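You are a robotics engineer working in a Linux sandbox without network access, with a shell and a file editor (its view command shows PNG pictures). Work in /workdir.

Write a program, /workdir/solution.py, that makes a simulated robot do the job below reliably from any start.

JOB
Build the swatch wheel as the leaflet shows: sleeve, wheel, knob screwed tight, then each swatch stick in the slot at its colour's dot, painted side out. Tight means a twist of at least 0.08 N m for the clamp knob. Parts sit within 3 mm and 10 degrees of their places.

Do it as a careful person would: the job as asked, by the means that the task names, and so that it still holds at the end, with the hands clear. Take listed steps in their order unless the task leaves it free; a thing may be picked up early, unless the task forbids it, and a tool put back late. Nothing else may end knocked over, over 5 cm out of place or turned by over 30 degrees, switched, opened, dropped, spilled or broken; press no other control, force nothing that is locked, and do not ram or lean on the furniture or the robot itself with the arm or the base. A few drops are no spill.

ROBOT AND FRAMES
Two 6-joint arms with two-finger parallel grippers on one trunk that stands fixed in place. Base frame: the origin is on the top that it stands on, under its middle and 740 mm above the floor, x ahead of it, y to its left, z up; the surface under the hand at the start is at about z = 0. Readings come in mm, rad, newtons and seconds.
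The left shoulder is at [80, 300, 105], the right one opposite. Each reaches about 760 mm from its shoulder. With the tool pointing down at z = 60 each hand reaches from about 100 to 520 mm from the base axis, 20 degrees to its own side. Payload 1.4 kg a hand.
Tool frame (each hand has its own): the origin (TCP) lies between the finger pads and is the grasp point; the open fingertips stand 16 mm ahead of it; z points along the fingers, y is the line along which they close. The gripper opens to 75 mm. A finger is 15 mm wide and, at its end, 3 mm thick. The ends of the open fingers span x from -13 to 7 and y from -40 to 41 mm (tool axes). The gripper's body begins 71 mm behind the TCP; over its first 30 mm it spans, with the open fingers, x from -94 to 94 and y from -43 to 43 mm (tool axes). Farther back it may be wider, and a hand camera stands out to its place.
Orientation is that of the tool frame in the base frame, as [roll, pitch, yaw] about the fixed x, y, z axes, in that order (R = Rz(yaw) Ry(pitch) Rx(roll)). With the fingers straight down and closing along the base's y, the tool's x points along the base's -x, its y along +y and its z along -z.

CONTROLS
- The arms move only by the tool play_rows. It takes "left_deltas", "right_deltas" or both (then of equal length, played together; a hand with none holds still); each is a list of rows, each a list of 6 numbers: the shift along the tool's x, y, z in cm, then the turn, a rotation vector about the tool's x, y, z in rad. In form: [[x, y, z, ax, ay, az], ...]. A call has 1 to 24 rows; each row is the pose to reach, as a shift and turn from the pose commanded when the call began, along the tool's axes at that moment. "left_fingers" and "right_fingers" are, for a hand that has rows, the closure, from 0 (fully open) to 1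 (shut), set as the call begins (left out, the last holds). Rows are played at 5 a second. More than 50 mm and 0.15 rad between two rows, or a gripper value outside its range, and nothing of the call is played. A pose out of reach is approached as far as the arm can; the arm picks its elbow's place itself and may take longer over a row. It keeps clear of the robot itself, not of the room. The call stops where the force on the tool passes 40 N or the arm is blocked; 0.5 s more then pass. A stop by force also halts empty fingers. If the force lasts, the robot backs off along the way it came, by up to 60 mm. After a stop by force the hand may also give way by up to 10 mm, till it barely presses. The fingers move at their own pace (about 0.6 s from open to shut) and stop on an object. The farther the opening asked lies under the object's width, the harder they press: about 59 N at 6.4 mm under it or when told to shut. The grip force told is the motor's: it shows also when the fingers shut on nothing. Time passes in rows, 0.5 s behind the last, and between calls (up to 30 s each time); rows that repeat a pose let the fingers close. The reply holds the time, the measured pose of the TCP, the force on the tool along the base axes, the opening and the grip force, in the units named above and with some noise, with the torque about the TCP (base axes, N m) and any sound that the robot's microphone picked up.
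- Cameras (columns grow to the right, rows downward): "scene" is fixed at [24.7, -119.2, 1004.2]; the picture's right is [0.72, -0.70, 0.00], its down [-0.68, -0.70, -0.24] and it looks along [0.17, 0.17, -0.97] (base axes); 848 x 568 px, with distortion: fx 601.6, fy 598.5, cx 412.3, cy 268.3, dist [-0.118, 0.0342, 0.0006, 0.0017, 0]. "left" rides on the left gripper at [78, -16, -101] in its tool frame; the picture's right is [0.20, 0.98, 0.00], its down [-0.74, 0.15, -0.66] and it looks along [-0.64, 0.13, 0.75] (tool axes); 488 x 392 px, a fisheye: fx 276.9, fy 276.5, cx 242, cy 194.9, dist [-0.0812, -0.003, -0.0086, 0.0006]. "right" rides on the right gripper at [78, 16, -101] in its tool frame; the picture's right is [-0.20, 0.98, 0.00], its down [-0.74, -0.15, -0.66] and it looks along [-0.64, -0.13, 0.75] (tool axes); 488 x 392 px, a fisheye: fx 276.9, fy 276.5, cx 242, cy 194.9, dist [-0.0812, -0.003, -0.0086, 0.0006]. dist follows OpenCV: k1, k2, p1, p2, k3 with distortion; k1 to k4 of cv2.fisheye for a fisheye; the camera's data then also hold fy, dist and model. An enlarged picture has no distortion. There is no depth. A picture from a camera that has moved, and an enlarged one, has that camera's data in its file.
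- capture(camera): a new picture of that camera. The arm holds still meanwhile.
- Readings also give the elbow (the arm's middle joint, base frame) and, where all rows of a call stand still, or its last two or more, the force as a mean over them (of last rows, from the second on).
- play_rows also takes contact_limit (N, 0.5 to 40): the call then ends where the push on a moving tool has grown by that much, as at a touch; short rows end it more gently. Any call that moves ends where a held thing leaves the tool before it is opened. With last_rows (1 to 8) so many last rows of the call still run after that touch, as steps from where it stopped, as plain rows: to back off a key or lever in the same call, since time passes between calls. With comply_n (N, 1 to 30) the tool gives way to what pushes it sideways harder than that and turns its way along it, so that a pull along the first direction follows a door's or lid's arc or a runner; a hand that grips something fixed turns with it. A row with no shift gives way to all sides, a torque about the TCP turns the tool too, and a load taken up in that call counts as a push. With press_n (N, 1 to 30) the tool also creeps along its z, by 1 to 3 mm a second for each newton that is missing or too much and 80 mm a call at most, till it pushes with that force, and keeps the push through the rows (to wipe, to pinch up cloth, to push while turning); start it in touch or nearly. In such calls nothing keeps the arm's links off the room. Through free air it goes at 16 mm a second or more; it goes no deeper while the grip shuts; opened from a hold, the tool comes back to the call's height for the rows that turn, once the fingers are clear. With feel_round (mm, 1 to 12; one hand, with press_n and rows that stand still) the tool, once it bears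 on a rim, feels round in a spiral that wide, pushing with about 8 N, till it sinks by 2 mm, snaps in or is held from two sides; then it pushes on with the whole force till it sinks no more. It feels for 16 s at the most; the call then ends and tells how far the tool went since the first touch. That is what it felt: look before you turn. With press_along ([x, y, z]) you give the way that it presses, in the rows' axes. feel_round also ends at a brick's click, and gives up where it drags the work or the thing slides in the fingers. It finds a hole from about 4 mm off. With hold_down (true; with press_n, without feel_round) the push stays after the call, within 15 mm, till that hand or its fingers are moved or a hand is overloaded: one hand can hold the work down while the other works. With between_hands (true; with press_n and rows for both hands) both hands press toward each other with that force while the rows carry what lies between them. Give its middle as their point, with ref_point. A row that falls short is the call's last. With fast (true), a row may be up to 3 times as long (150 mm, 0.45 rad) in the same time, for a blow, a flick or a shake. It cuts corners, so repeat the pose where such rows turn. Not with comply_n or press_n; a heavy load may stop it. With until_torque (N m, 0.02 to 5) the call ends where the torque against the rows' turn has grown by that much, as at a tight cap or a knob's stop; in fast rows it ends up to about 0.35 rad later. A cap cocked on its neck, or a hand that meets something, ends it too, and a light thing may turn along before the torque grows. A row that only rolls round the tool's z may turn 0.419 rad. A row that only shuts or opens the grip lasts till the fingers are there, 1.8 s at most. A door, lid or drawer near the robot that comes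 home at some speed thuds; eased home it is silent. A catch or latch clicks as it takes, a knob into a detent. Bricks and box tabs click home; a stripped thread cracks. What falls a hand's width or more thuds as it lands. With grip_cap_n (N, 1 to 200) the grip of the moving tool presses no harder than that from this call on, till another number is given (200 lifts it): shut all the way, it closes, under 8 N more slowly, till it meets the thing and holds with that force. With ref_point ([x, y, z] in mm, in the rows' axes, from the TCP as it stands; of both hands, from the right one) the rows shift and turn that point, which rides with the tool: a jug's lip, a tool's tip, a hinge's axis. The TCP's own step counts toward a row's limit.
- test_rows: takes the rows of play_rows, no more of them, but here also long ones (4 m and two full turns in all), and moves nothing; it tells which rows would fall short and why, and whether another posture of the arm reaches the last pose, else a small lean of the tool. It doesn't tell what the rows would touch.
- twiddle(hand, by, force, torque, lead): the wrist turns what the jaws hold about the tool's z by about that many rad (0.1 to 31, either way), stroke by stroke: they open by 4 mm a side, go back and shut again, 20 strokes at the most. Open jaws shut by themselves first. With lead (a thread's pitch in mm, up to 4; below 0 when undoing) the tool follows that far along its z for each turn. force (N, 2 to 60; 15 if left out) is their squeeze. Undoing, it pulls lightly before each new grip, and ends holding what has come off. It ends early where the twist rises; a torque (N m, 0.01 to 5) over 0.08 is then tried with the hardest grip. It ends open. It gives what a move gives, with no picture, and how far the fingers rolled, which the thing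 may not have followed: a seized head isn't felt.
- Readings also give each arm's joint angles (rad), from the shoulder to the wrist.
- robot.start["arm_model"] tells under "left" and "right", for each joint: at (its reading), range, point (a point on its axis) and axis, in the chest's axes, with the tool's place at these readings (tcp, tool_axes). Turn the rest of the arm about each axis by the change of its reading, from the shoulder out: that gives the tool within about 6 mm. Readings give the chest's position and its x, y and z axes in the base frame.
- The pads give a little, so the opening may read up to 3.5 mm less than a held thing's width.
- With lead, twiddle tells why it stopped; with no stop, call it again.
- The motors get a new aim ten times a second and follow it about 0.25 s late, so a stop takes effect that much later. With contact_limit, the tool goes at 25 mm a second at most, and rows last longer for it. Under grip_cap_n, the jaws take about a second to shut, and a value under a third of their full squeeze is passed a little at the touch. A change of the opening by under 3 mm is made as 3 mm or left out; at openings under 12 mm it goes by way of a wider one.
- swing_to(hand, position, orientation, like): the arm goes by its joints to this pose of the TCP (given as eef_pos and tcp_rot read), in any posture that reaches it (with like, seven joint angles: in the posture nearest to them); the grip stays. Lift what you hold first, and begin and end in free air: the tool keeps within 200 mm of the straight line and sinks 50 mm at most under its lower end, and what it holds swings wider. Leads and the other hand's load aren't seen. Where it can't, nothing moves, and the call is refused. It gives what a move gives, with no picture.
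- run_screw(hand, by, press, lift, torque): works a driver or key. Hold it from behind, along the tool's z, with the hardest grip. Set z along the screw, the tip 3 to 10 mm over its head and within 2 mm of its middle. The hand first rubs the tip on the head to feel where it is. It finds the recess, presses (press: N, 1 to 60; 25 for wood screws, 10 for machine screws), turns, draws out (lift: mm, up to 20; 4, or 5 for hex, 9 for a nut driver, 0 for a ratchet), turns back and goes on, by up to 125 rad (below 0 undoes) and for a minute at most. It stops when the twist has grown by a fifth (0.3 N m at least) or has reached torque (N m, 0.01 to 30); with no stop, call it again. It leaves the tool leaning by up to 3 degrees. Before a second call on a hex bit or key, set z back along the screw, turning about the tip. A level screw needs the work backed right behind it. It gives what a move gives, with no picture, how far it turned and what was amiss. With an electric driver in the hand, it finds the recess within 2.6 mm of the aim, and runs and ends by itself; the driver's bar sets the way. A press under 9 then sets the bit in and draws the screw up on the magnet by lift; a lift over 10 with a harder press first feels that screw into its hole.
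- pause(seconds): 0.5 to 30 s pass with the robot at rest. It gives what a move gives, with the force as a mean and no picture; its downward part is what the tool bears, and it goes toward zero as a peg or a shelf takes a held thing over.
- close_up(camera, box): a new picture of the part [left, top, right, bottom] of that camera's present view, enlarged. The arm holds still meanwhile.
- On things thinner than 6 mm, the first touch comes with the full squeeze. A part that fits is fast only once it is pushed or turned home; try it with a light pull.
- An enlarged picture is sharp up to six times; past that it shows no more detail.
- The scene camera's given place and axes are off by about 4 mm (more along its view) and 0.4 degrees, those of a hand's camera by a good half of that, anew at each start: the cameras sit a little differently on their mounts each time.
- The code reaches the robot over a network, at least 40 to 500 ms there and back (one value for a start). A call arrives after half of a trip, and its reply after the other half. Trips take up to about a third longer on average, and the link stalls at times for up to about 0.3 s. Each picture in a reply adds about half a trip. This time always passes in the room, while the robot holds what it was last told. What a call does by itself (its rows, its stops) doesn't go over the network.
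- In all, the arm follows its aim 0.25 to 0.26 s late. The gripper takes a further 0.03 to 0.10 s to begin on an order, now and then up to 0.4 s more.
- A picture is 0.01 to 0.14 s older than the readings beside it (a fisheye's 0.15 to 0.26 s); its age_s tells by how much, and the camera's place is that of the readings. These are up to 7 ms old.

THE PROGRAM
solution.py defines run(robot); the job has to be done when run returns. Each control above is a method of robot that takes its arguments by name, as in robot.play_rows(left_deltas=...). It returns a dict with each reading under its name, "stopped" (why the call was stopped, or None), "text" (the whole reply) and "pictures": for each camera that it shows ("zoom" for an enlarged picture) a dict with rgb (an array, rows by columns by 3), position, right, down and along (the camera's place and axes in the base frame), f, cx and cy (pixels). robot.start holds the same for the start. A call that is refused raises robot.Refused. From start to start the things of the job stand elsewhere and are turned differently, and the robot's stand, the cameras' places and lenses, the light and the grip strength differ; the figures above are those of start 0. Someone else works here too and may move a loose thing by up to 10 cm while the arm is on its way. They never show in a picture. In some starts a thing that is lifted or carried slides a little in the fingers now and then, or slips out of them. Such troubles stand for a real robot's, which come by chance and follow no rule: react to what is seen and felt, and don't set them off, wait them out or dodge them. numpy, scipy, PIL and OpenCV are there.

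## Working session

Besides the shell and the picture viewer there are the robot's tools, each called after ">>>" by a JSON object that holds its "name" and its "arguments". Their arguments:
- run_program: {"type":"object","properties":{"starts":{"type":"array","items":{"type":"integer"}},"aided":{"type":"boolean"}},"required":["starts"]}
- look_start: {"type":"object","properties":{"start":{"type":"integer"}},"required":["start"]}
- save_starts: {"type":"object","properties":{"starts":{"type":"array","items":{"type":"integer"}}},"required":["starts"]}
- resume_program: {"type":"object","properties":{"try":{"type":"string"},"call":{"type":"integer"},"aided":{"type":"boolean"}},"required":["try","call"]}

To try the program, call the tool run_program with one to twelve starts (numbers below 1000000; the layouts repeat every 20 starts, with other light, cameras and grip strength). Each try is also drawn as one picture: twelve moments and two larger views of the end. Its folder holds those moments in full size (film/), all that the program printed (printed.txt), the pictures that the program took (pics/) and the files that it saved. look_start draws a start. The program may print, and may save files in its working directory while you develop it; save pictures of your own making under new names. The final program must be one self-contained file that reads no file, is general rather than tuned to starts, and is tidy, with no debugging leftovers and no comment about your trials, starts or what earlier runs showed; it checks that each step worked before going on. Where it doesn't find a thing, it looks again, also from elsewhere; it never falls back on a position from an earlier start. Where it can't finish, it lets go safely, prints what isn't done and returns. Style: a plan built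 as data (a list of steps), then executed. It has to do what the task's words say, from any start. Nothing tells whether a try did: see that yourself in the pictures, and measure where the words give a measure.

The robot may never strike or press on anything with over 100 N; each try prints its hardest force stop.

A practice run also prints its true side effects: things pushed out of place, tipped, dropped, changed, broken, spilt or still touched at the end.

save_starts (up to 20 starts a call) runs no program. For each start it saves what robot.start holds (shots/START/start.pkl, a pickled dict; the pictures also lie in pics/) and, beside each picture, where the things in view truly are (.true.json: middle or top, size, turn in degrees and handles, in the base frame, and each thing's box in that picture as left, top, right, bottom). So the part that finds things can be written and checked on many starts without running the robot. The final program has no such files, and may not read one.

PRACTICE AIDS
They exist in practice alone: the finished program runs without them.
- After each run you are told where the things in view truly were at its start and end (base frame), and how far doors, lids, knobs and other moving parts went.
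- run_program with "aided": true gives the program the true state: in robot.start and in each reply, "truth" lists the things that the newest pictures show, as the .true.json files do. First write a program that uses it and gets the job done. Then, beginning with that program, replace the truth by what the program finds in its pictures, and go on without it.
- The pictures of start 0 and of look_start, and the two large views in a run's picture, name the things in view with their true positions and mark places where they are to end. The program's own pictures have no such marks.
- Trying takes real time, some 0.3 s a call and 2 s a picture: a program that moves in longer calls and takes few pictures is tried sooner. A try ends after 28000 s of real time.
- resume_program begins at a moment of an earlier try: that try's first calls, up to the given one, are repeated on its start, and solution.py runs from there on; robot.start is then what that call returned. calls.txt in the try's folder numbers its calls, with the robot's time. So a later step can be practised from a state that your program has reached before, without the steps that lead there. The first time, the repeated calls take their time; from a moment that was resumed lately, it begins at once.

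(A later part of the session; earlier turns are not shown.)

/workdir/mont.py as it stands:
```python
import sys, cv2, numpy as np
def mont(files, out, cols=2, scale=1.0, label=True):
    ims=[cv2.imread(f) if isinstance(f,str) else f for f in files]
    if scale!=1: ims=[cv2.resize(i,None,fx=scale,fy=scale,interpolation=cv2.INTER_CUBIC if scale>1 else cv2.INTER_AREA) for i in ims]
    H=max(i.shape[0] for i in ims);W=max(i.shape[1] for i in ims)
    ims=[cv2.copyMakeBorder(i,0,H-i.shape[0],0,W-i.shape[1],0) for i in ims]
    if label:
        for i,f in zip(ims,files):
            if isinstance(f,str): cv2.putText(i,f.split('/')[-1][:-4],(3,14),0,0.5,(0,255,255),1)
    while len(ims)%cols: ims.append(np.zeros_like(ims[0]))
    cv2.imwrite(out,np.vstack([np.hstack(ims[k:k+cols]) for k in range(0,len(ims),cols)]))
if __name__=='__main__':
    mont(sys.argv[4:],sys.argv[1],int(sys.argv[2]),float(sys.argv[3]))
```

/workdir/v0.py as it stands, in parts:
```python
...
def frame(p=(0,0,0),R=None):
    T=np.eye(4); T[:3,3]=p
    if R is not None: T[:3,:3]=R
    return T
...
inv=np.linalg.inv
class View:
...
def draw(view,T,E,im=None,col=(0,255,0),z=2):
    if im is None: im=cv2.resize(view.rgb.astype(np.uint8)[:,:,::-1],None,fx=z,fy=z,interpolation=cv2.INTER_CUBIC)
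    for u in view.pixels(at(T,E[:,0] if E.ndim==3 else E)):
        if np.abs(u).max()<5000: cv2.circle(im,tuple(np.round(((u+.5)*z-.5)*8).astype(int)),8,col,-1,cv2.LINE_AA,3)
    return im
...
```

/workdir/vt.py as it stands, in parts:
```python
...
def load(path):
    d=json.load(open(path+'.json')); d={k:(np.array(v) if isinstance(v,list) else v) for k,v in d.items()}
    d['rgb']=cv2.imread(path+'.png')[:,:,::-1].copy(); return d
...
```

View /workdir/view/a.png

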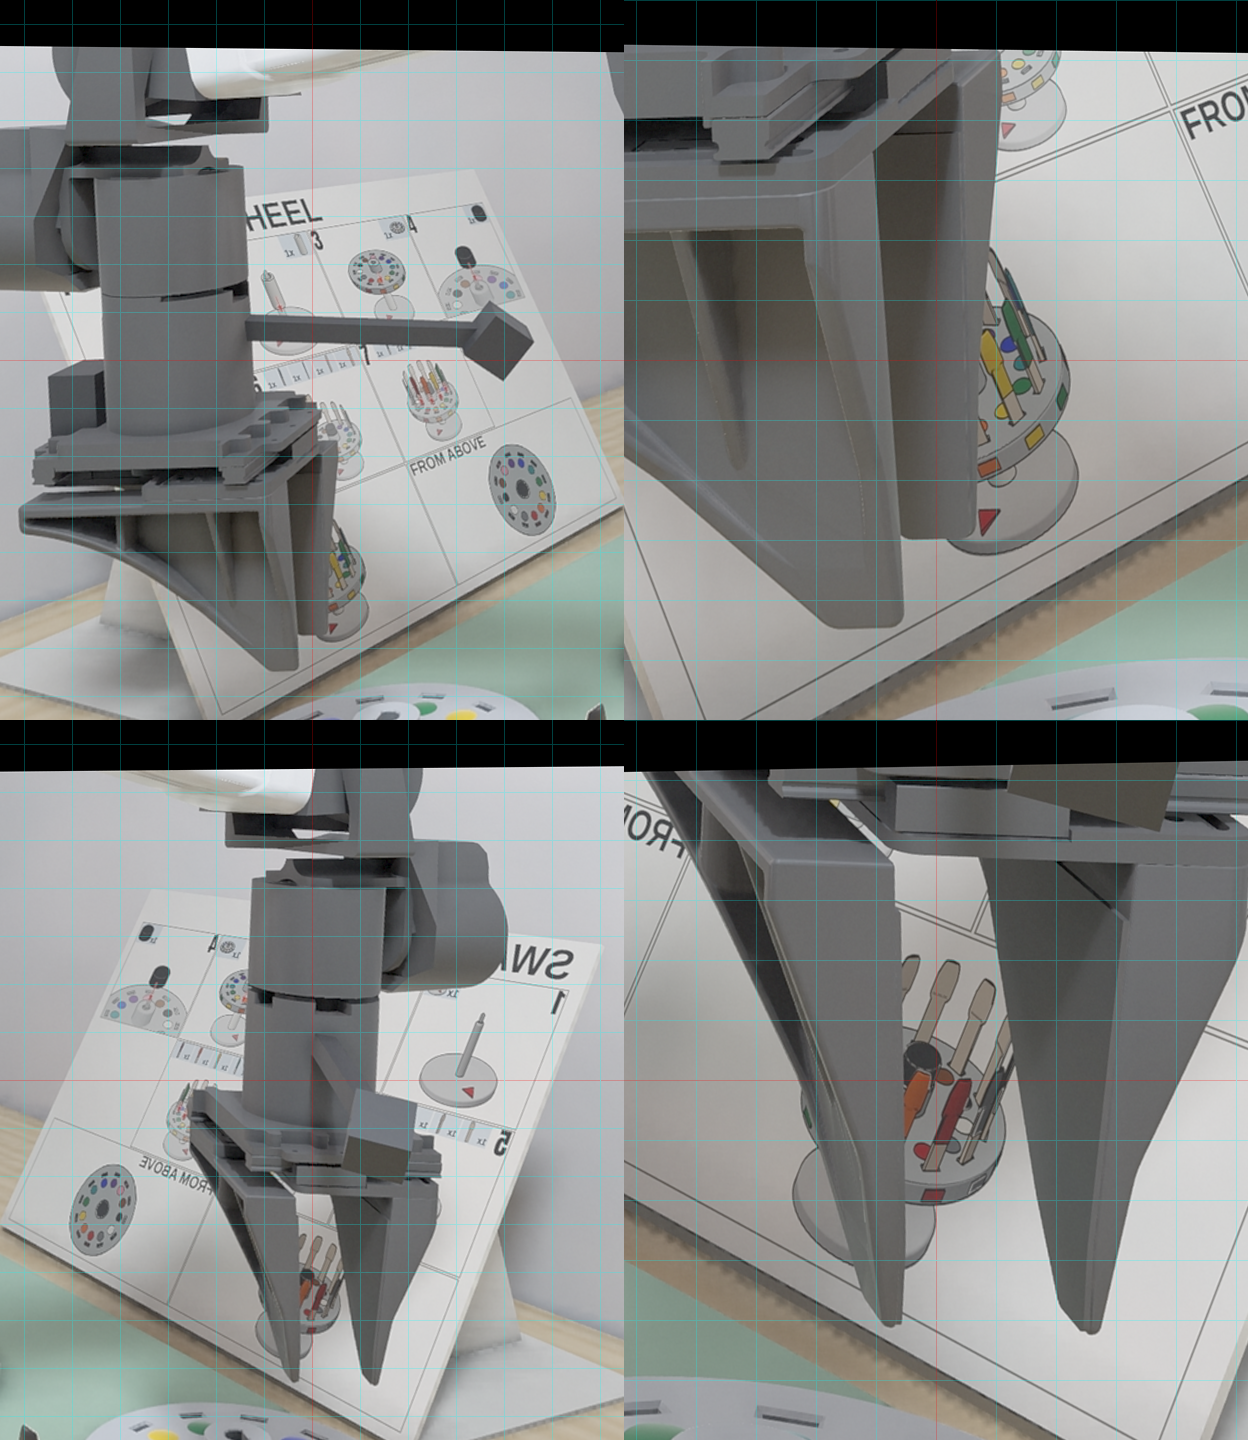

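```bash
cd /workdir; cat > an3.py <<'EOF'
from cal3 import *
L=pickle.load(open('runs/007_start14/log.pkl','rb')); ims=[]
for name,k,r,last in L:
    if name=='close_up' and k['camera']!='scene':
        h=k['camera']; v=View(r['pictures']['zoom']); v.rgb=255*(v.rgb/255)**0.6
        T=frame(last[h+'_eef_pos'],Rotation.from_euler('xyz',last[h+'_tcp_rot']).as_matrix()); w=last[h+'_width']; print(h,w,last[h+'_grasp_force'])
        if w in (0,) or w>60 or w<5:
            P=[]
            for s in (-1,1):
                for a,b in (([7,0,16],[7,0,-30]),([7,0,16],[-5,0,16]),([-5,0,16],[-40,0,-17]),([7,3,16],[7,12,-14])):
                    p=np.linspace(a,b,12); p[:,1]=s*(p[:,1]+w/2); P.append(p)
            ims.append(draw(v,inv(v.read)@T,np.vstack(P))[300:976])
cv2.imwrite('view/a.png',np.vstack([np.hstack(ims[:2]),np.hstack(ims[2:])]))
EOF
python3 an3.py
```

```text
left 75.0 0.0
left 45.0 0.1
left 23.0 0.1
left 0.0 41.5
right 75.0 0.0
right 45.0 0.1
right 23.0 0.0
right 0.0 42.0
```

View /workdir/view/a.png

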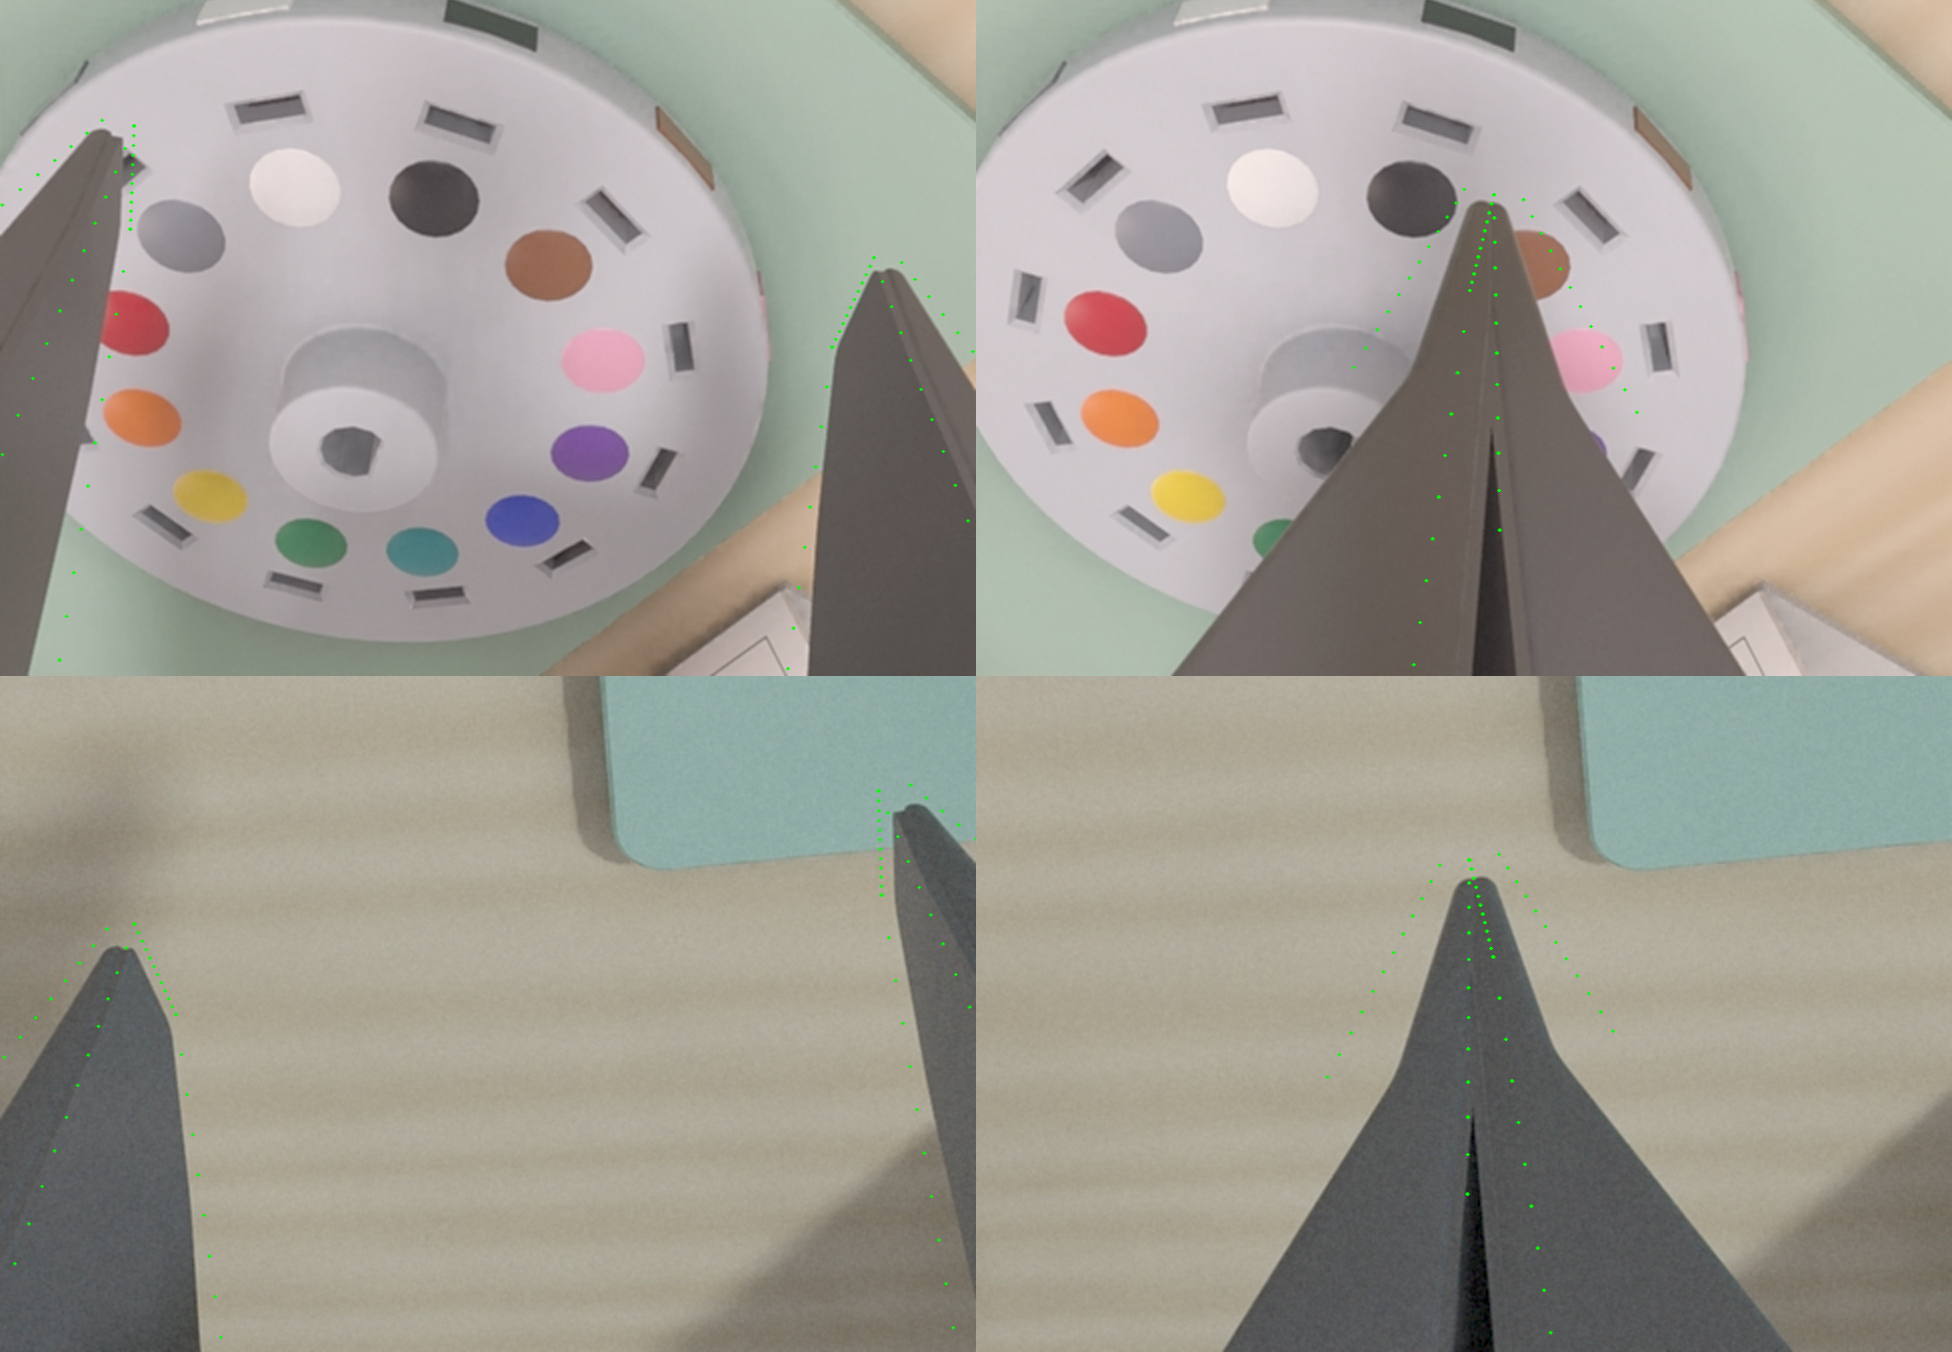

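```bash
cd /workdir; ls -la . runs src view | head -120; cat kin0.py; cat v0.py
```

```text
.:
total 4828
drwxr-xr-x  8 agent agent    4096 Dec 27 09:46 .
drwxr-xr-x 22 root  root     4096 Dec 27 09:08 ..
-rw-r--r--  1 agent agent     792 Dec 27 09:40 an1.py
-rw-r--r--  1 agent agent     674 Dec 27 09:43 an2.py
-rw-r--r--  1 agent agent     808 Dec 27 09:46 an3.py
-rw-r--r--  1 agent agent 4849866 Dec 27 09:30 cal1.pkl
-rw-r--r--  1 agent agent    1235 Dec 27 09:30 cal1.py
-rw-r--r--  1 agent agent    2229 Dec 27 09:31 cal2.py
-rw-r--r--  1 agent agent    2318 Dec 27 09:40 cal3.py
-rw-r--r--  1 agent agent    1726 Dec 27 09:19 explore_base.py
-rw-r--r--  1 agent agent    1203 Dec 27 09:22 feas.py
-rw-r--r--  1 agent agent    2136 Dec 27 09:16 kin0.py
-rw-r--r--  1 agent agent     819 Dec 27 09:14 mont.py
drwxr-xr-x  2 agent agent    4096 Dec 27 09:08 pics
drwxr-xr-x 11 agent agent    4096 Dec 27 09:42 runs
drwxr-xr-x 22 agent agent    4096 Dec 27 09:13 shots
-rw-r--r--  1 agent agent    2393 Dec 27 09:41 solution.py
drwxr-xr-x  2 agent agent    4096 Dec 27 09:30 src
drwxr-xr-x  3 agent agent    4096 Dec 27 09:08 start0
-rw-r--r--  1 agent agent    5543 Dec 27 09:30 v0.py
drwxr-xr-x  2 agent agent    4096 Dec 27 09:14 view
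-rw-r--r--  1 agent agent    1612 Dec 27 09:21 vt.py

runs:
total 44
drwxr-xr-x 11 agent agent 4096 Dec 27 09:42 .
drwxr-xr-x  8 agent agent 4096 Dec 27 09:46 ..
drwxr-xr-x  4 agent agent 4096 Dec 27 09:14 002_start5
drwxr-xr-x  4 agent agent 4096 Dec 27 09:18 003_start5
drwxr-xr-x  4 agent agent 4096 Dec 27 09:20 004_start5
drwxr-xr-x  4 agent agent 4096 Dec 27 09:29 005_start13
drwxr-xr-x  4 agent agent 4096 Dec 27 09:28 005_start5
drwxr-xr-x  4 agent agent 4096 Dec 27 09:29 005_start8
drwxr-xr-x  4 agent agent 4096 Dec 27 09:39 006_start5
drwxr-xr-x  4 agent agent 4096 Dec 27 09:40 006_start8
drwxr-xr-x  4 agent agent 4096 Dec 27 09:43 007_start14

src:
total 8
drwxr-xr-x 2 agent agent 4096 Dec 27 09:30 .
drwxr-xr-x 8 agent agent 4096 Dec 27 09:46 ..

view:
total 19000
drwxr-xr-x 2 agent agent    4096 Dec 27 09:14 .
drwxr-xr-x 8 agent agent    4096 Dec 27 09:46 ..
-rw-r--r-- 1 agent agent 2334271 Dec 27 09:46 a.png
-rw-r--r-- 1 agent agent 3014026 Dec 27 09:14 b.png
-rw-r--r-- 1 agent agent 2823110 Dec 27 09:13 m0.png
-rw-r--r-- 1 agent agent 2794792 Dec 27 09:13 m12.png
-rw-r--r-- 1 agent agent 2869688 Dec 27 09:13 m16.png
-rw-r--r-- 1 agent agent 2848061 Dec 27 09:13 m4.png
-rw-r--r-- 1 agent agent 2751471 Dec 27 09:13 m8.png
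import numpy as np, pickle
from scipy.spatial.transform import Rotation as Rot
np.set_printoptions(precision=3,suppress=True,linewidth=200)
def rv(v): return Rot.from_rotvec(v).as_matrix()
class Kin:
    def __init__(s,start,h):
        m=start['arm_model'][h]; idx=[0,1,3,4,5,6]
        s.at=np.array(m['at'])[idx]; s.rng=np.array(m['range'])[idx]
        s.pt=np.array(m['point'])[idx]+[0,0,105.]; s.ax=np.array(m['axis'])[idx]; s.ax/=np.linalg.norm(s.ax,axis=1)[:,None]
        s.p0=np.array(m['tcp'])+[0,0,105.]; s.R0=Rot.from_matrix(np.array(m['tool_axes']).T).as_matrix()
    def fk(s,q,jac=False):
        R=np.eye(3);t=np.zeros(3);A=[];P=[]
        for i in range(6):
            A.append(R@s.ax[i]);P.append(R@s.pt[i]+t)
            Ri=rv(s.ax[i]*(q[i]-s.at[i])); t=t+R@(s.pt[i]-Ri@s.pt[i]); R=R@Ri
        p=R@s.p0+t; Rt=R@s.R0
        if not jac: return p,Rt
        A=np.array(A);P=np.array(P)
        return p,Rt,np.vstack([np.cross(A,p-P).T,A.T])
    def ik(s,p,R,q=None):
        q=s.at.copy() if q is None else q.copy()
        for it in range(40):
            pp,RR,J=s.fk(q,True)
            e=np.r_[p-pp,200*Rot.from_matrix(R@RR.T).as_rotvec()]
            if np.abs(e).max()<0.01: return q,True
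            J=J.copy();J[3:]*=200
            d=np.linalg.solve(J.T@J+25*np.eye(6),J.T@e)
            q+=d*min(1,0.5/np.abs(d).max())
        return q,False
    def margin(s,q): return np.minimum(q-s.rng[:,0],s.rng[:,1]-q)
DOWN=np.diag([-1.,1,-1])
def ori(yaw,tilt): return rv([0,0,np.radians(yaw)])@rv([0,-np.radians(tilt),0])@DOWN
if __name__=='__main__':
    st=pickle.load(open('shots/0/start.pkl','rb'))
    K={h:Kin(st,h) for h in ('left','right')}
    print(K['left'].fk(np.array(st['left_joint angles'])[[0,1,3,4,5,6]]))
    k=K['left']
    print('min tilt, r across, z down')
    for z in (20,60,80,100,120,140,160,180,200,240):
        row=[]
        for r in range(150,560,30):
            for t in range(-30,80,2):
                q,ok=k.ik(np.array([60+r,300,z]),ori(0,t))
                if ok and k.margin(q).min()>0: break
            row.append(t)
        print(z,row)
    print(list(range(150,560,30)))
import numpy as np, cv2, pickle
from scipy.spatial.transform import Rotation
from scipy.optimize import least_squares
np.set_printoptions(precision=3,suppress=True,linewidth=200)
def unit(v): return v/(np.linalg.norm(v,axis=-1,keepdims=True)+1e-12)
def frame(p=(0,0,0),R=None):
    T=np.eye(4); T[:3,3]=p
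    if R is not None: T[:3,:3]=R
    return T
def turn(v): return cv2.Rodrigues(np.asarray(v,float))[0]
def twist(x): return frame(x[:3],turn(x[3:]))
def untwist(T): return np.r_[T[:3,3],cv2.Rodrigues(np.ascontiguousarray(T[:3,:3]))[0].ravel()]
def at(T,P): return np.asarray(P,float)@np.swapaxes(T[...,:3,:3],-1,-2)+(T[:3,3] if T.ndim==2 else T[:,None,:3,3])
inv=np.linalg.inv
class View:
    def __init__(s,pic):
        s.rgb=pic['rgb'].astype(np.float32); s.f=np.array([pic['f'],pic.get('fy',pic['f'])]); s.c=np.array([pic['cx'],pic['cy']])
        s.model=pic.get('model'); s.k=pic.get('dist')
        s.read=frame(pic['position'],Rotation.from_matrix(np.c_[pic['right'],pic['down'],pic['along']]).as_matrix()); s.soft={}
    def pixels(s,P):
        xy,z=P[...,:2],P[...,2:]
        if s.model=='fisheye':
            r=np.linalg.norm(xy,axis=-1,keepdims=True)+1e-9; t=np.minimum(np.arctan2(r,z),1.4); k=s.k; t2=t*t
            xy=xy/r*t*(1+t2*(k[0]+t2*(k[1]+t2*(k[2]+t2*k[3]))))
        else: xy=xy/np.maximum(z,1e-3)
        return xy*s.f+s.c
    def inside(s,uv,m=2):
        h,w=s.rgb.shape[:2]; return (uv[...,0]>m)&(uv[...,0]<w-1-m)&(uv[...,1]>m)&(uv[...,1]<h-1-m)
    def colours(s,uv,blur=0.7):
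        b=round(blur*4)/4
        if b not in s.soft: s.soft[b]=cv2.GaussianBlur(s.rgb,(0,0),b)
        m=np.clip(uv,-9,9999).reshape(-1,2).astype(np.float32); n=len(m); pad=-n%1000
        m=np.vstack([m,np.zeros((pad,2),np.float32)]).reshape(-1,1000,2)
        return cv2.remap(s.soft[b],m,None,cv2.INTER_LINEAR,borderMode=cv2.BORDER_REPLICATE).reshape(-1,3)[:n].reshape(uv.shape[:-1]+(3,))
def circle(c,r,n,con,a0=0,a1=2*np.pi):
    a=a0+(a1-a0)*(np.arange(n)+.5)/n; o=np.c_[np.cos(a),np.sin(a),0*a]
    return np.stack([c+r*o,np.c_[-o[:,1],o[:,0],0*a],o,np.tile(unit(np.array(con,float)),(n,1))],1)
NAMES='red orange yellow green teal blue purple pink brown black white grey'.split()
PAINT=np.array([[165,35,42],[205,90,35],[205,165,35],[42,112,60],[42,122,132],[38,52,175],[88,42,128],[220,125,160],[112,62,42],[40,38,40],[212,202,202],[100,100,108]],float)
GREY=np.array([168,166,174.])
def ring(r,z=0): 
    a=np.pi+np.arange(12)*np.pi/6; return np.c_[r*np.cos(a),r*np.sin(a),z+0*a]
def wheel_edges(eye,R=47,r=8,z=14.3):
    E=np.vstack([circle(c,r,24,GREY-p) for c,p in zip(ring(R,z),PAINT)])
    return E
def score(view,Ts,E,gap):
    out=[]
    for k in range(0,len(Ts),1000):
        T=Ts[k:k+1000]
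        a=view.pixels(at(T,E[:,0]-gap*E[:,2])); b=view.pixels(at(T,E[:,0]+gap*E[:,2]))
        ca,cb=view.colours(a,1),view.colours(b,1); d=(cb-ca)/((ca+cb).mean(-1,keepdims=True)/2+20)
        r=(d*E[:,3]).sum(-1); n=np.linalg.norm(d,axis=-1)
        out.append((np.clip(r/(n+0.1),0,1)**3*view.inside(a)*view.inside(b)).mean(1))
    return np.concatenate(out)
def trace(view,T,E,span):
    P=at(T,E[:,0]); uv=view.pixels(P)
    t=unit(view.pixels(P+0.1*E[:,1]@T[:3,:3].T)-uv); n=np.c_[-t[:,1],t[:,0]]
    n*=np.sign(((view.pixels(P+0.1*E[:,2]@T[:3,:3].T)-uv)*n).sum(1))[:,None]
    sc=np.median(view.f[0]/np.linalg.norm(P,axis=1)); L=max(2.0,span*sc); step=max(0.5,L/12)
    s=np.arange(-int(L/step)-2,int(L/step)+3)*step
    pts=uv[:,None,None]+s[None,:,None,None]*n[:,None,None]+np.array([-1.5,0,1.5])[None,None,:,None]*t[:,None,None]
    c=view.colours(pts,max(0.75,step)).mean(2)
    d=(c[:,2:]-c[:,:-2])/(c.mean((1,2))[:,None,None]+20)
    r=np.where(E[:,3].any(1)[:,None],(d*E[:,3][:,None]).sum(-1),np.linalg.norm(d,axis=-1)); s=s[1:-1]
    mid=r[:,1:-1]; peak=(mid>=r[:,:-2])&(mid>r[:,2:])
    k=np.argmax(np.where(peak,mid*np.exp(-.5*(s[1:-1]/L)**2),-1),1)+1; i=np.arange(len(E))
    a,b,c_=r[i,k-1],r[i,k],r[i,k+1]
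    off=s[k]+step*np.clip(.5*(a-c_)/np.minimum(a-2*b+c_,-1e-6),-.5,.5)
    w=np.clip(b/0.04,0,1)*peak[i,k-1]*view.inside(uv,3)*np.clip(b/(np.linalg.norm(d[i,k],axis=1)+1e-6),0,1)**2
    return uv+off[:,None]*n,n,w,L
def fit(view,T,edges,spans=(5,3,1.5,1,0.7),prior=(30,.2)):
    T0=T.copy(); W=np.repeat(1/np.array(prior),3)
    for span in spans:
        E=edges(inv(T)[:3,3]); uv,n,w,L=trace(view,T,E,span)
        for it in range(4):
            res=lambda x:((view.pixels(at(T@twist(x),E[:,0]))-uv)*n).sum(1)
            r=res(np.zeros(6)); J=np.stack([(res(e)-r)/e.sum() for e in np.diag([.01]*3+[1e-4]*3)],1)
            c=max(0.4,L*(0.6,0.4,0.25,0.2)[it]); ww=w/(1+(r/c)**2)**2
            H=J.T@(J*ww[:,None])/c**2+np.diag(W**2); g=J.T@(ww*r)/c**2+W**2*untwist(inv(T0)@T)
            T=T@twist(-np.linalg.solve(H,g))
    r=res(np.zeros(6)); good=(w>0.3)&(abs(r)<1)
    return T,good.mean(),np.sqrt(np.mean(r[good]**2)) if good.any() else 9,H,(E,uv,n,w*good)
def draw(view,T,E,im=None,col=(0,255,0),z=2):
    if im is None: im=cv2.resize(view.rgb.astype(np.uint8)[:,:,::-1],None,fx=z,fy=z,interpolation=cv2.INTER_CUBIC)
    for u in view.pixels(at(T,E[:,0] if E.ndim==3 else E)):
        if np.abs(u).max()<5000: cv2.circle(im,tuple(np.round(((u+.5)*z-.5)*8).astype(int)),8,col,-1,cv2.LINE_AA,3)
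    return im
def swivel(T,span,n):
    g=np.linspace(-span,span,n); d=unit(T[:3,3]); a=unit(np.cross(d,[0,1,0])); b=np.cross(d,a)
    R=Rotation.from_rotvec((g[:,None,None]*a+g[None,:,None]*b).reshape(-1,3)).as_matrix()
    Ts=np.tile(np.eye(4),(len(R),1,1)); Ts[:,:3,:3]=R
    return Ts@T
```

```bash
cd /workdir; cat explore_base.py; cat cal2.py; cat cal3.py; cat vt.py; cat feas.py
```

```text
import numpy as np, pickle, time, cv2
from scipy.spatial.transform import Rotation as Rot
np.set_printoptions(precision=3,suppress=True,linewidth=200)
def rv(v): return Rot.from_rotvec(v).as_matrix()
DOWN=np.diag([-1.,1,-1])
def ori(yaw,tilt): return rv([0,0,np.radians(yaw)])@rv([0,-np.radians(tilt),0])@DOWN
LOG=[]
class X:
    def __init__(s,robot): s.r=robot; s.last=robot.start; s.out=open('out.txt','w')
    def p(s,*a): print(*a,file=s.out,flush=True)
    def call(s,name,**k):
        t=time.time()
        try: r=getattr(s.r,name)(**k)
        except s.r.Refused as e:
            s.p('REFUSED',name,k,e); return None
        r['_t']=time.time()-t
        if 'clock' in r: s.last=r
        LOG.append((name,k,r,s.last))
        return r
    def swing(s,h,p,yaw,tilt):
        r=s.call('swing_to',hand=h,position=list(map(float,p)),orientation=Rot.from_matrix(ori(yaw,tilt)).as_euler('xyz').tolist())
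        if r: s.p('swing',h,p,r[h+'_eef_pos'],np.degrees(Rot.from_matrix(Rot.from_euler('xyz',r[h+'_tcp_rot']).as_matrix()@ori(yaw,tilt).T).as_rotvec()),r['clock'],r['_t'])
        return r
    def fingers(s,h,c,n=4):
        return s.call('play_rows',**{h+'_deltas':[[0]*6]*n,h+'_fingers':c})
    def cap(s,c): return s.call('capture',camera=c)['pictures'][c]
    def zoom(s,c,box): return s.call('close_up',camera=c,box=[int(b) for b in box])['pictures']['zoom']
    def done(s): pickle.dump(LOG,open('log.pkl','wb'))
def fish(pic,P):
    d=np.array(P,float)-pic['position']; x,y,z=d@pic['right'],d@pic['down'],d@pic['along']
    r=np.hypot(x,y); th=np.arctan2(r,z); k=pic['dist']
    td=th*(1+k[0]*th**2+k[1]*th**4+k[2]*th**6+k[3]*th**8)
    return np.array([pic['cx']+pic['f']*td*x/r,pic['cy']+pic['fy']*td*y/r])
from v0 import *
from kin0 import Kin
D=pickle.load(open('cal1.pkl','rb'))
def torques(k,q):
    # point masses at elbow, wrist, hand
    R=np.eye(3);t=np.zeros(3);A=[];P=[]
    for i in range(6):
        A.append(R@k.ax[i]);P.append(R@k.pt[i]+t)
        Ri=turn(k.ax[i]*(q[i]-k.at[i])); t=t+R@(k.pt[i]-Ri@k.pt[i]); R=R@Ri
    p=R@k.p0+t; z=(R@k.R0)[:,2]
    ms=[(2,1.4,(P[1]+P[2])/2),(3,1.0,(P[2]+P[3])/2),(4,0.45,P[4]),(5,0.4,P[5]),(6,0.7,p-110*z)]
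    return np.array([sum(m*np.cross(c-P[i],[0,0,-9.81e-3])@A[i] for n,m,c in ms if n>i) for i in range(6)])
for st,(am,rows) in D.items():
  for h in ('left','right'):
    k=Kin({'arm_model':am},h); R=[r for r in rows if r['h']==h and r['g']>0.6]
    for r in R:
        q,ok=k.ik(r['tool'][:3,3],r['tool'][:3,:3],r['q']); r['qq']=q; r['tau']=torques(k,q)
    print(st,h,len(R),'ik-vs-read joint',np.degrees(np.std([r['qq']-r['q'] for r in R],0)),np.degrees(np.mean([r['qq']-r['q'] for r in R],0)))
    M=untwist(inv(R[0]['tool'])@R[0]['read']); Ms=np.array([untwist(inv(twist(M))@inv(r['tool'])@r['read']) for r in R]); print('  mount scatter',Ms.std(0)*[1,1,1,57,57,57]); mount=twist(M)@twist(Ms.mean(0))
    for name,use in (('offs',0),('offs+flex',1),('offs+flex+base',2)):
        def res(x,prior=True):
            out=[]
            for r in R:
                dq=x[:6]+(x[6:12]*r['tau'] if use else 0)
                p0,R0=k.fk(r['qq']); p,Rr=k.fk(r['qq']+dq)
                C=twist(x[24:30]*(use>1))@frame(p,Rr)@inv(frame(p0,R0))@r['read']@twist(x[12:18])
                e=untwist(inv(r['T'])@inv(C)@r['Tw']@twist(x[18:24]))
                out.append(e*[1,1,1,230,230,230])
            out=np.array(out)
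            if not prior: return out
            return np.r_[out.ravel(),x[:6]/0.05*.5,x[6:12]/0.02*.5,x[12:15]/2*.5,x[15:18]/0.004*.5,x[18:21]/[.3,.3,.5]*.5,x[21:24]/[.001,.001,.005]*.5,x[24:27]/3*.5,x[27:]/.01*.5]
        s=least_squares(res,np.zeros(30),x_scale='jac'); x=s.x; e=res(x,False)
        print(' ',name,'rms',e.std(0)/[1,1,1,4,4,4],'off',np.degrees(x[:6]).round(1),'flex',np.degrees(x[6:12]).round(2),'cam',x[12:15].round(1),np.degrees(x[15:18]).round(1),'wh',x[18:21].round(1), (x[24:27].round(1),np.degrees(x[27:]).round(1)) if use>1 else '')
from v0 import *
from kin0 import Kin
import io,contextlib
D=pickle.load(open('cal1.pkl','rb'))
src=open('cal2.py').read(); exec(src[src.index('def torques'):src.index('for st,(am')])
def calib(st,h):
    am,rows=D[st]; k=Kin({'arm_model':am},h); R=[r for r in rows if r['h']==h and r['g']>0.7]
    for r in R: r['qq']=k.ik(r['tool'][:3,3],r['tool'][:3,:3],r['q'])[0]
    def cam(x,q,read):
        p0,R0=k.fk(q); p,Rr=k.fk(q+x[:6]+x[6:12]*torques(k,q))
        return twist(x[18:24])@frame(p,Rr)@inv(frame(p0,R0))@read@twist(x[12:18])
    f0=np.radians([0,.03,.11,.2,.55,0])
    def res(x):
        out=[untwist(inv(r['T'])@inv(cam(x,r['qq'],r['read']))@r['Tw'])*[1,1,1,230,230,230] for r in R]
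        return np.r_[np.ravel(out),x[:6]/0.05*.5,(x[6:12]-f0)/0.001*.5,x[12:15]/2*.5,x[15:18]/0.004*.5,x[18:21]/3*.5,x[21:]/.01*.5]
    x=least_squares(res,np.zeros(24),x_scale='jac').x
    return lambda last,read:cam(x,np.array(last[h+'_joint angles'])[[0,1,3,4,5,6]],read)
def views(path,cal):
    out=[]
    for name,k,r,last in pickle.load(open(path,'rb')):
        if name in('close_up','capture') and k['camera'] in cal:
            v=View(list(r['pictures'].values())[0]); v.T=cal[k['camera']](last,v.read); v.last=last; v.h=k['camera']; out.append(v)
    return out
def rect(v,o,ex,ey,w,h,s,grid=5):
    a,b=np.meshgrid((np.arange(int(w*s))-w*s/2)/s,(np.arange(int(h*s))-h*s/2)/s)
    P=np.array(o)+a[...,None]*np.array(ex)+b[...,None]*np.array(ey)
    m=v.pixels(at(inv(v.T),P)).astype(np.float32)
    im=cv2.remap(v.rgb,m,None,cv2.INTER_CUBIC).clip(0,255).astype(np.uint8)[:,:,::-1].copy(); ov=im.copy()
    for g in np.arange(-100,101)*grid:
        x=int(round(w*s/2+g*s)); y=int(round(h*s/2+g*s)); c=(0,0,255) if g==0 else (255,255,0)
        cv2.line(ov,(x,0),(x,im.shape[0]),c,1); cv2.line(ov,(0,y),(im.shape[1],y),c,1)
    return cv2.addWeighted(im,0.75,ov,0.25,0)
if __name__=='__main__':
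    cal={h:calib(5,h) for h in('left','right')}
    V=views('runs/004_start5/log.pkl',cal)
    a=rect(V[5],[226,271,50],[0,-1,0],[0,0,-1],70,80,12)
    e=V[1].T[:3,3]-[295,30,0]; e[2]=0; e=unit(e)
    b=rect(V[1],[295,30,90],np.cross([0,0,1],e),[0,0,-1],30,80,12)
    c=rect(V[7],[227,249,50],[1,0,0],[0,0,-1],30,80,12)
    cv2.imwrite('view/a.png',np.hstack([a,b,c])); print(V[1].T[:3,3],V[5].T[:3,3],V[7].T[:3,3])
import numpy as np, cv2, json, pickle
from scipy.spatial.transform import Rotation as Rot
from scipy.optimize import least_squares
np.set_printoptions(precision=3,suppress=True,linewidth=200)
def load(path):
    d=json.load(open(path+'.json')); d={k:(np.array(v) if isinstance(v,list) else v) for k,v in d.items()}
    d['rgb']=cv2.imread(path+'.png')[:,:,::-1].copy(); return d
def proj(pic,P):
    d=np.asarray(P,float)-pic['position']; x,y,z=d@pic['right'],d@pic['down'],d@pic['along']
    m=pic.get('model'); fy=pic.get('fy',pic['f'])
    if m=='fisheye':
        r=np.hypot(x,y)+1e-12; th=np.arctan2(r,z); k=pic['dist']
        td=th*(1+k[0]*th**2+k[1]*th**4+k[2]*th**6+k[3]*th**8); a,b=td*x/r,td*y/r
    else:
        a,b=x/z,y/z
        if m=='radial':
            k1,k2,p1,p2,k3=pic['dist']; r2=a*a+b*b; g=1+k1*r2+k2*r2**2+k3*r2**3
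            a,b=a*g+2*p1*a*b+p2*(r2+2*a*a),b*g+p1*(r2+2*b*b)+2*p2*a*b
    return np.stack([pic['cx']+pic['f']*a,pic['cy']+fy*b],-1)
def rect(pic,o,ex,ey,w,h,s,grid=5):
    u,v=np.meshgrid((np.arange(int(w*s))-w*s/2)/s,(np.arange(int(h*s))-h*s/2)/s)
    P=np.array(o)+u[...,None]*np.array(ex)+v[...,None]*np.array(ey)
    m=proj(pic,P).astype(np.float32)
    im=cv2.remap(pic['rgb'],m[...,0],m[...,1],cv2.INTER_CUBIC)[:,:,::-1].copy()
    if grid:
        ov=im.copy()
        for g in np.arange(-100,101)*grid:
            x=int(round(w*s/2+g*s)); y=int(round(h*s/2+g*s))
            c=(0,0,255) if g==0 else (255,255,0)
            cv2.line(ov,(x,0),(x,im.shape[0]),c,1); cv2.line(ov,(0,y),(im.shape[1],y),c,1)
        im=cv2.addWeighted(im,0.75,ov,0.25,0)
    return im
from kin0 import *
st=pickle.load(open('shots/0/start.pkl','rb'))
K={h:Kin(st,h) for h in ('left','right')}
cols='red orange yellow green teal blue purple pink brown black white grey'.split()
rack=dict(purple=-262,green=-228,brown=-194,orange=-160,white=-126,blue=-92,red=152,grey=186,teal=220,black=254,yellow=288,pink=322)
def marg(h,p,yaw,t):
    k=K[h]; base=k.pt[0]; az=np.arctan2(p[1]-base[1],p[0]-base[0])
    q=k.at.copy(); q[0]=az*k.ax[0][2]
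    rho=(np.radians(yaw)-az+np.pi)%(2*np.pi)-np.pi
    q[5]=rho*k.ax[5][2]
    q,ok=k.ik(np.array(p,float),ori(yaw,t),q)
    if not ok: return -99,0
    m=k.margin(q); return np.degrees(m.min()),m.argmin()
for i,c in enumerate(cols):
    a=np.radians(180+30*i); s=np.array([295+62*np.cos(a),30+62*np.sin(a)])
    print(c)
    for h in K:
        for y0 in (90,-90,0):
            res=[]
            for t in range(-40,50,10):
                m=[marg(h,[227,rack[c],z],y0,t) for z in (76,110)]+[marg(h,[*s,z],y0+30*i,t) for z in (136,158)]
                j=np.argmin([x[0] for x in m]); res.append((m[j][0],t,j,m[j][1]))
            if max(r[0] for r in res)>0: print('   ',h,y0,' '.join(f'{t}:{m:.0f}({"rrww"[j]}{jj+1})' for m,t,j,jj in res if m>-3))
```

```bash
cd /workdir; python3 mont.py view/a.png 2 1.5 start0/pics/000_left.png start0/pics/000_right.png shots/7/pics/000_left.png shots/7/pics/000_right.png; ls shots/7 shots/7/pics; ls runs/004_start5/pics runs/007_start14/pics runs/003_start5/pics; cat runs/004_start5/calls.txt | cut -c1-200
```

```text
shots/7:
pics
start.pkl

shots/7/pics:
000_left.json
000_left.png
000_left.true.json
000_right.json
000_right.png
000_right.true.json
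000_scene.json
000_scene.png
000_scene.true.json
runs/003_start5/pics:
000_left.json
000_left.png
000_right.json
000_right.png
000_scene.json
000_scene.png
002_left.json
002_left.png
115_left.json
115_left.png

runs/004_start5/pics:
000_left.json
000_left.png
000_right.json
000_right.png
000_scene.json
000_scene.png
003_left.json
003_left.png
004_zoom.json
004_zoom.png
006_left.json
006_left.png
008_zoom.json
008_zoom.png
012_left.json
012_left.png
013_zoom.json
013_zoom.png
017_left.json
017_left.png
018_zoom.json
018_zoom.png
022_left.json
022_left.png
023_zoom.json
023_zoom.png
028_right.json
028_right.png
029_zoom.json
029_zoom.png
033_right.json
033_right.png
034_zoom.json
034_zoom.png
037_right.json
037_right.png

runs/007_start14/pics:
000_left.json
000_left.png
000_right.json
000_right.png
000_scene.json
000_scene.png
003_zoom.json
003_zoom.png
004_zoom.json
004_zoom.png
008_zoom.json
008_zoom.png
009_zoom.json
009_zoom.png
011_left.json
011_left.png
012_zoom.json
012_zoom.png
015_left.json
015_left.png
016_zoom.json
016_zoom.png
018_left.json
018_left.png
019_zoom.json
019_zoom.png
022_left.json
022_left.png
023_zoom.json
023_zoom.png
025_right.json
025_right.png
026_zoom.json
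026_zoom.png
029_right.json
029_right.png
030_zoom.json
030_zoom.png
032_right.json
032_right.png
033_zoom.json
033_zoom.png
036_right.json
036_right.png
037_zoom.json
037_zoom.png
1 1.3 s swing_to
2 2.8 s play_rows
3 2.9 s capture
4 3.1 s close_up
5 5.0 s play_rows
6 5.1 s capture
7 5.2 s close_up
8 7.1 s play_rows
9 8.3 s swing_to
10 9.8 s play_rows
11 9.9 s capture
12 10.1 s close_up
13 11.5 s swing_to
14 13.3 s play_rows
15 13.4 s capture
16 13.6 s close_up
17 14.9 s swing_to
18 16.7 s play_rows
19 16.8 s capture
20 17.0 s close_up
21 22.5 s play_rows
22 23.7 s swing_to
23 25.1 s play_rows
24 25.2 s capture
25 25.4 s close_up
26 26.4 s swing_to
27 27.8 s play_rows
28 27.9 s capture
29 28.1 s close_up
30 29.2 s swing_to
31 30.3 s swing_to
32 30.4 s capture
```

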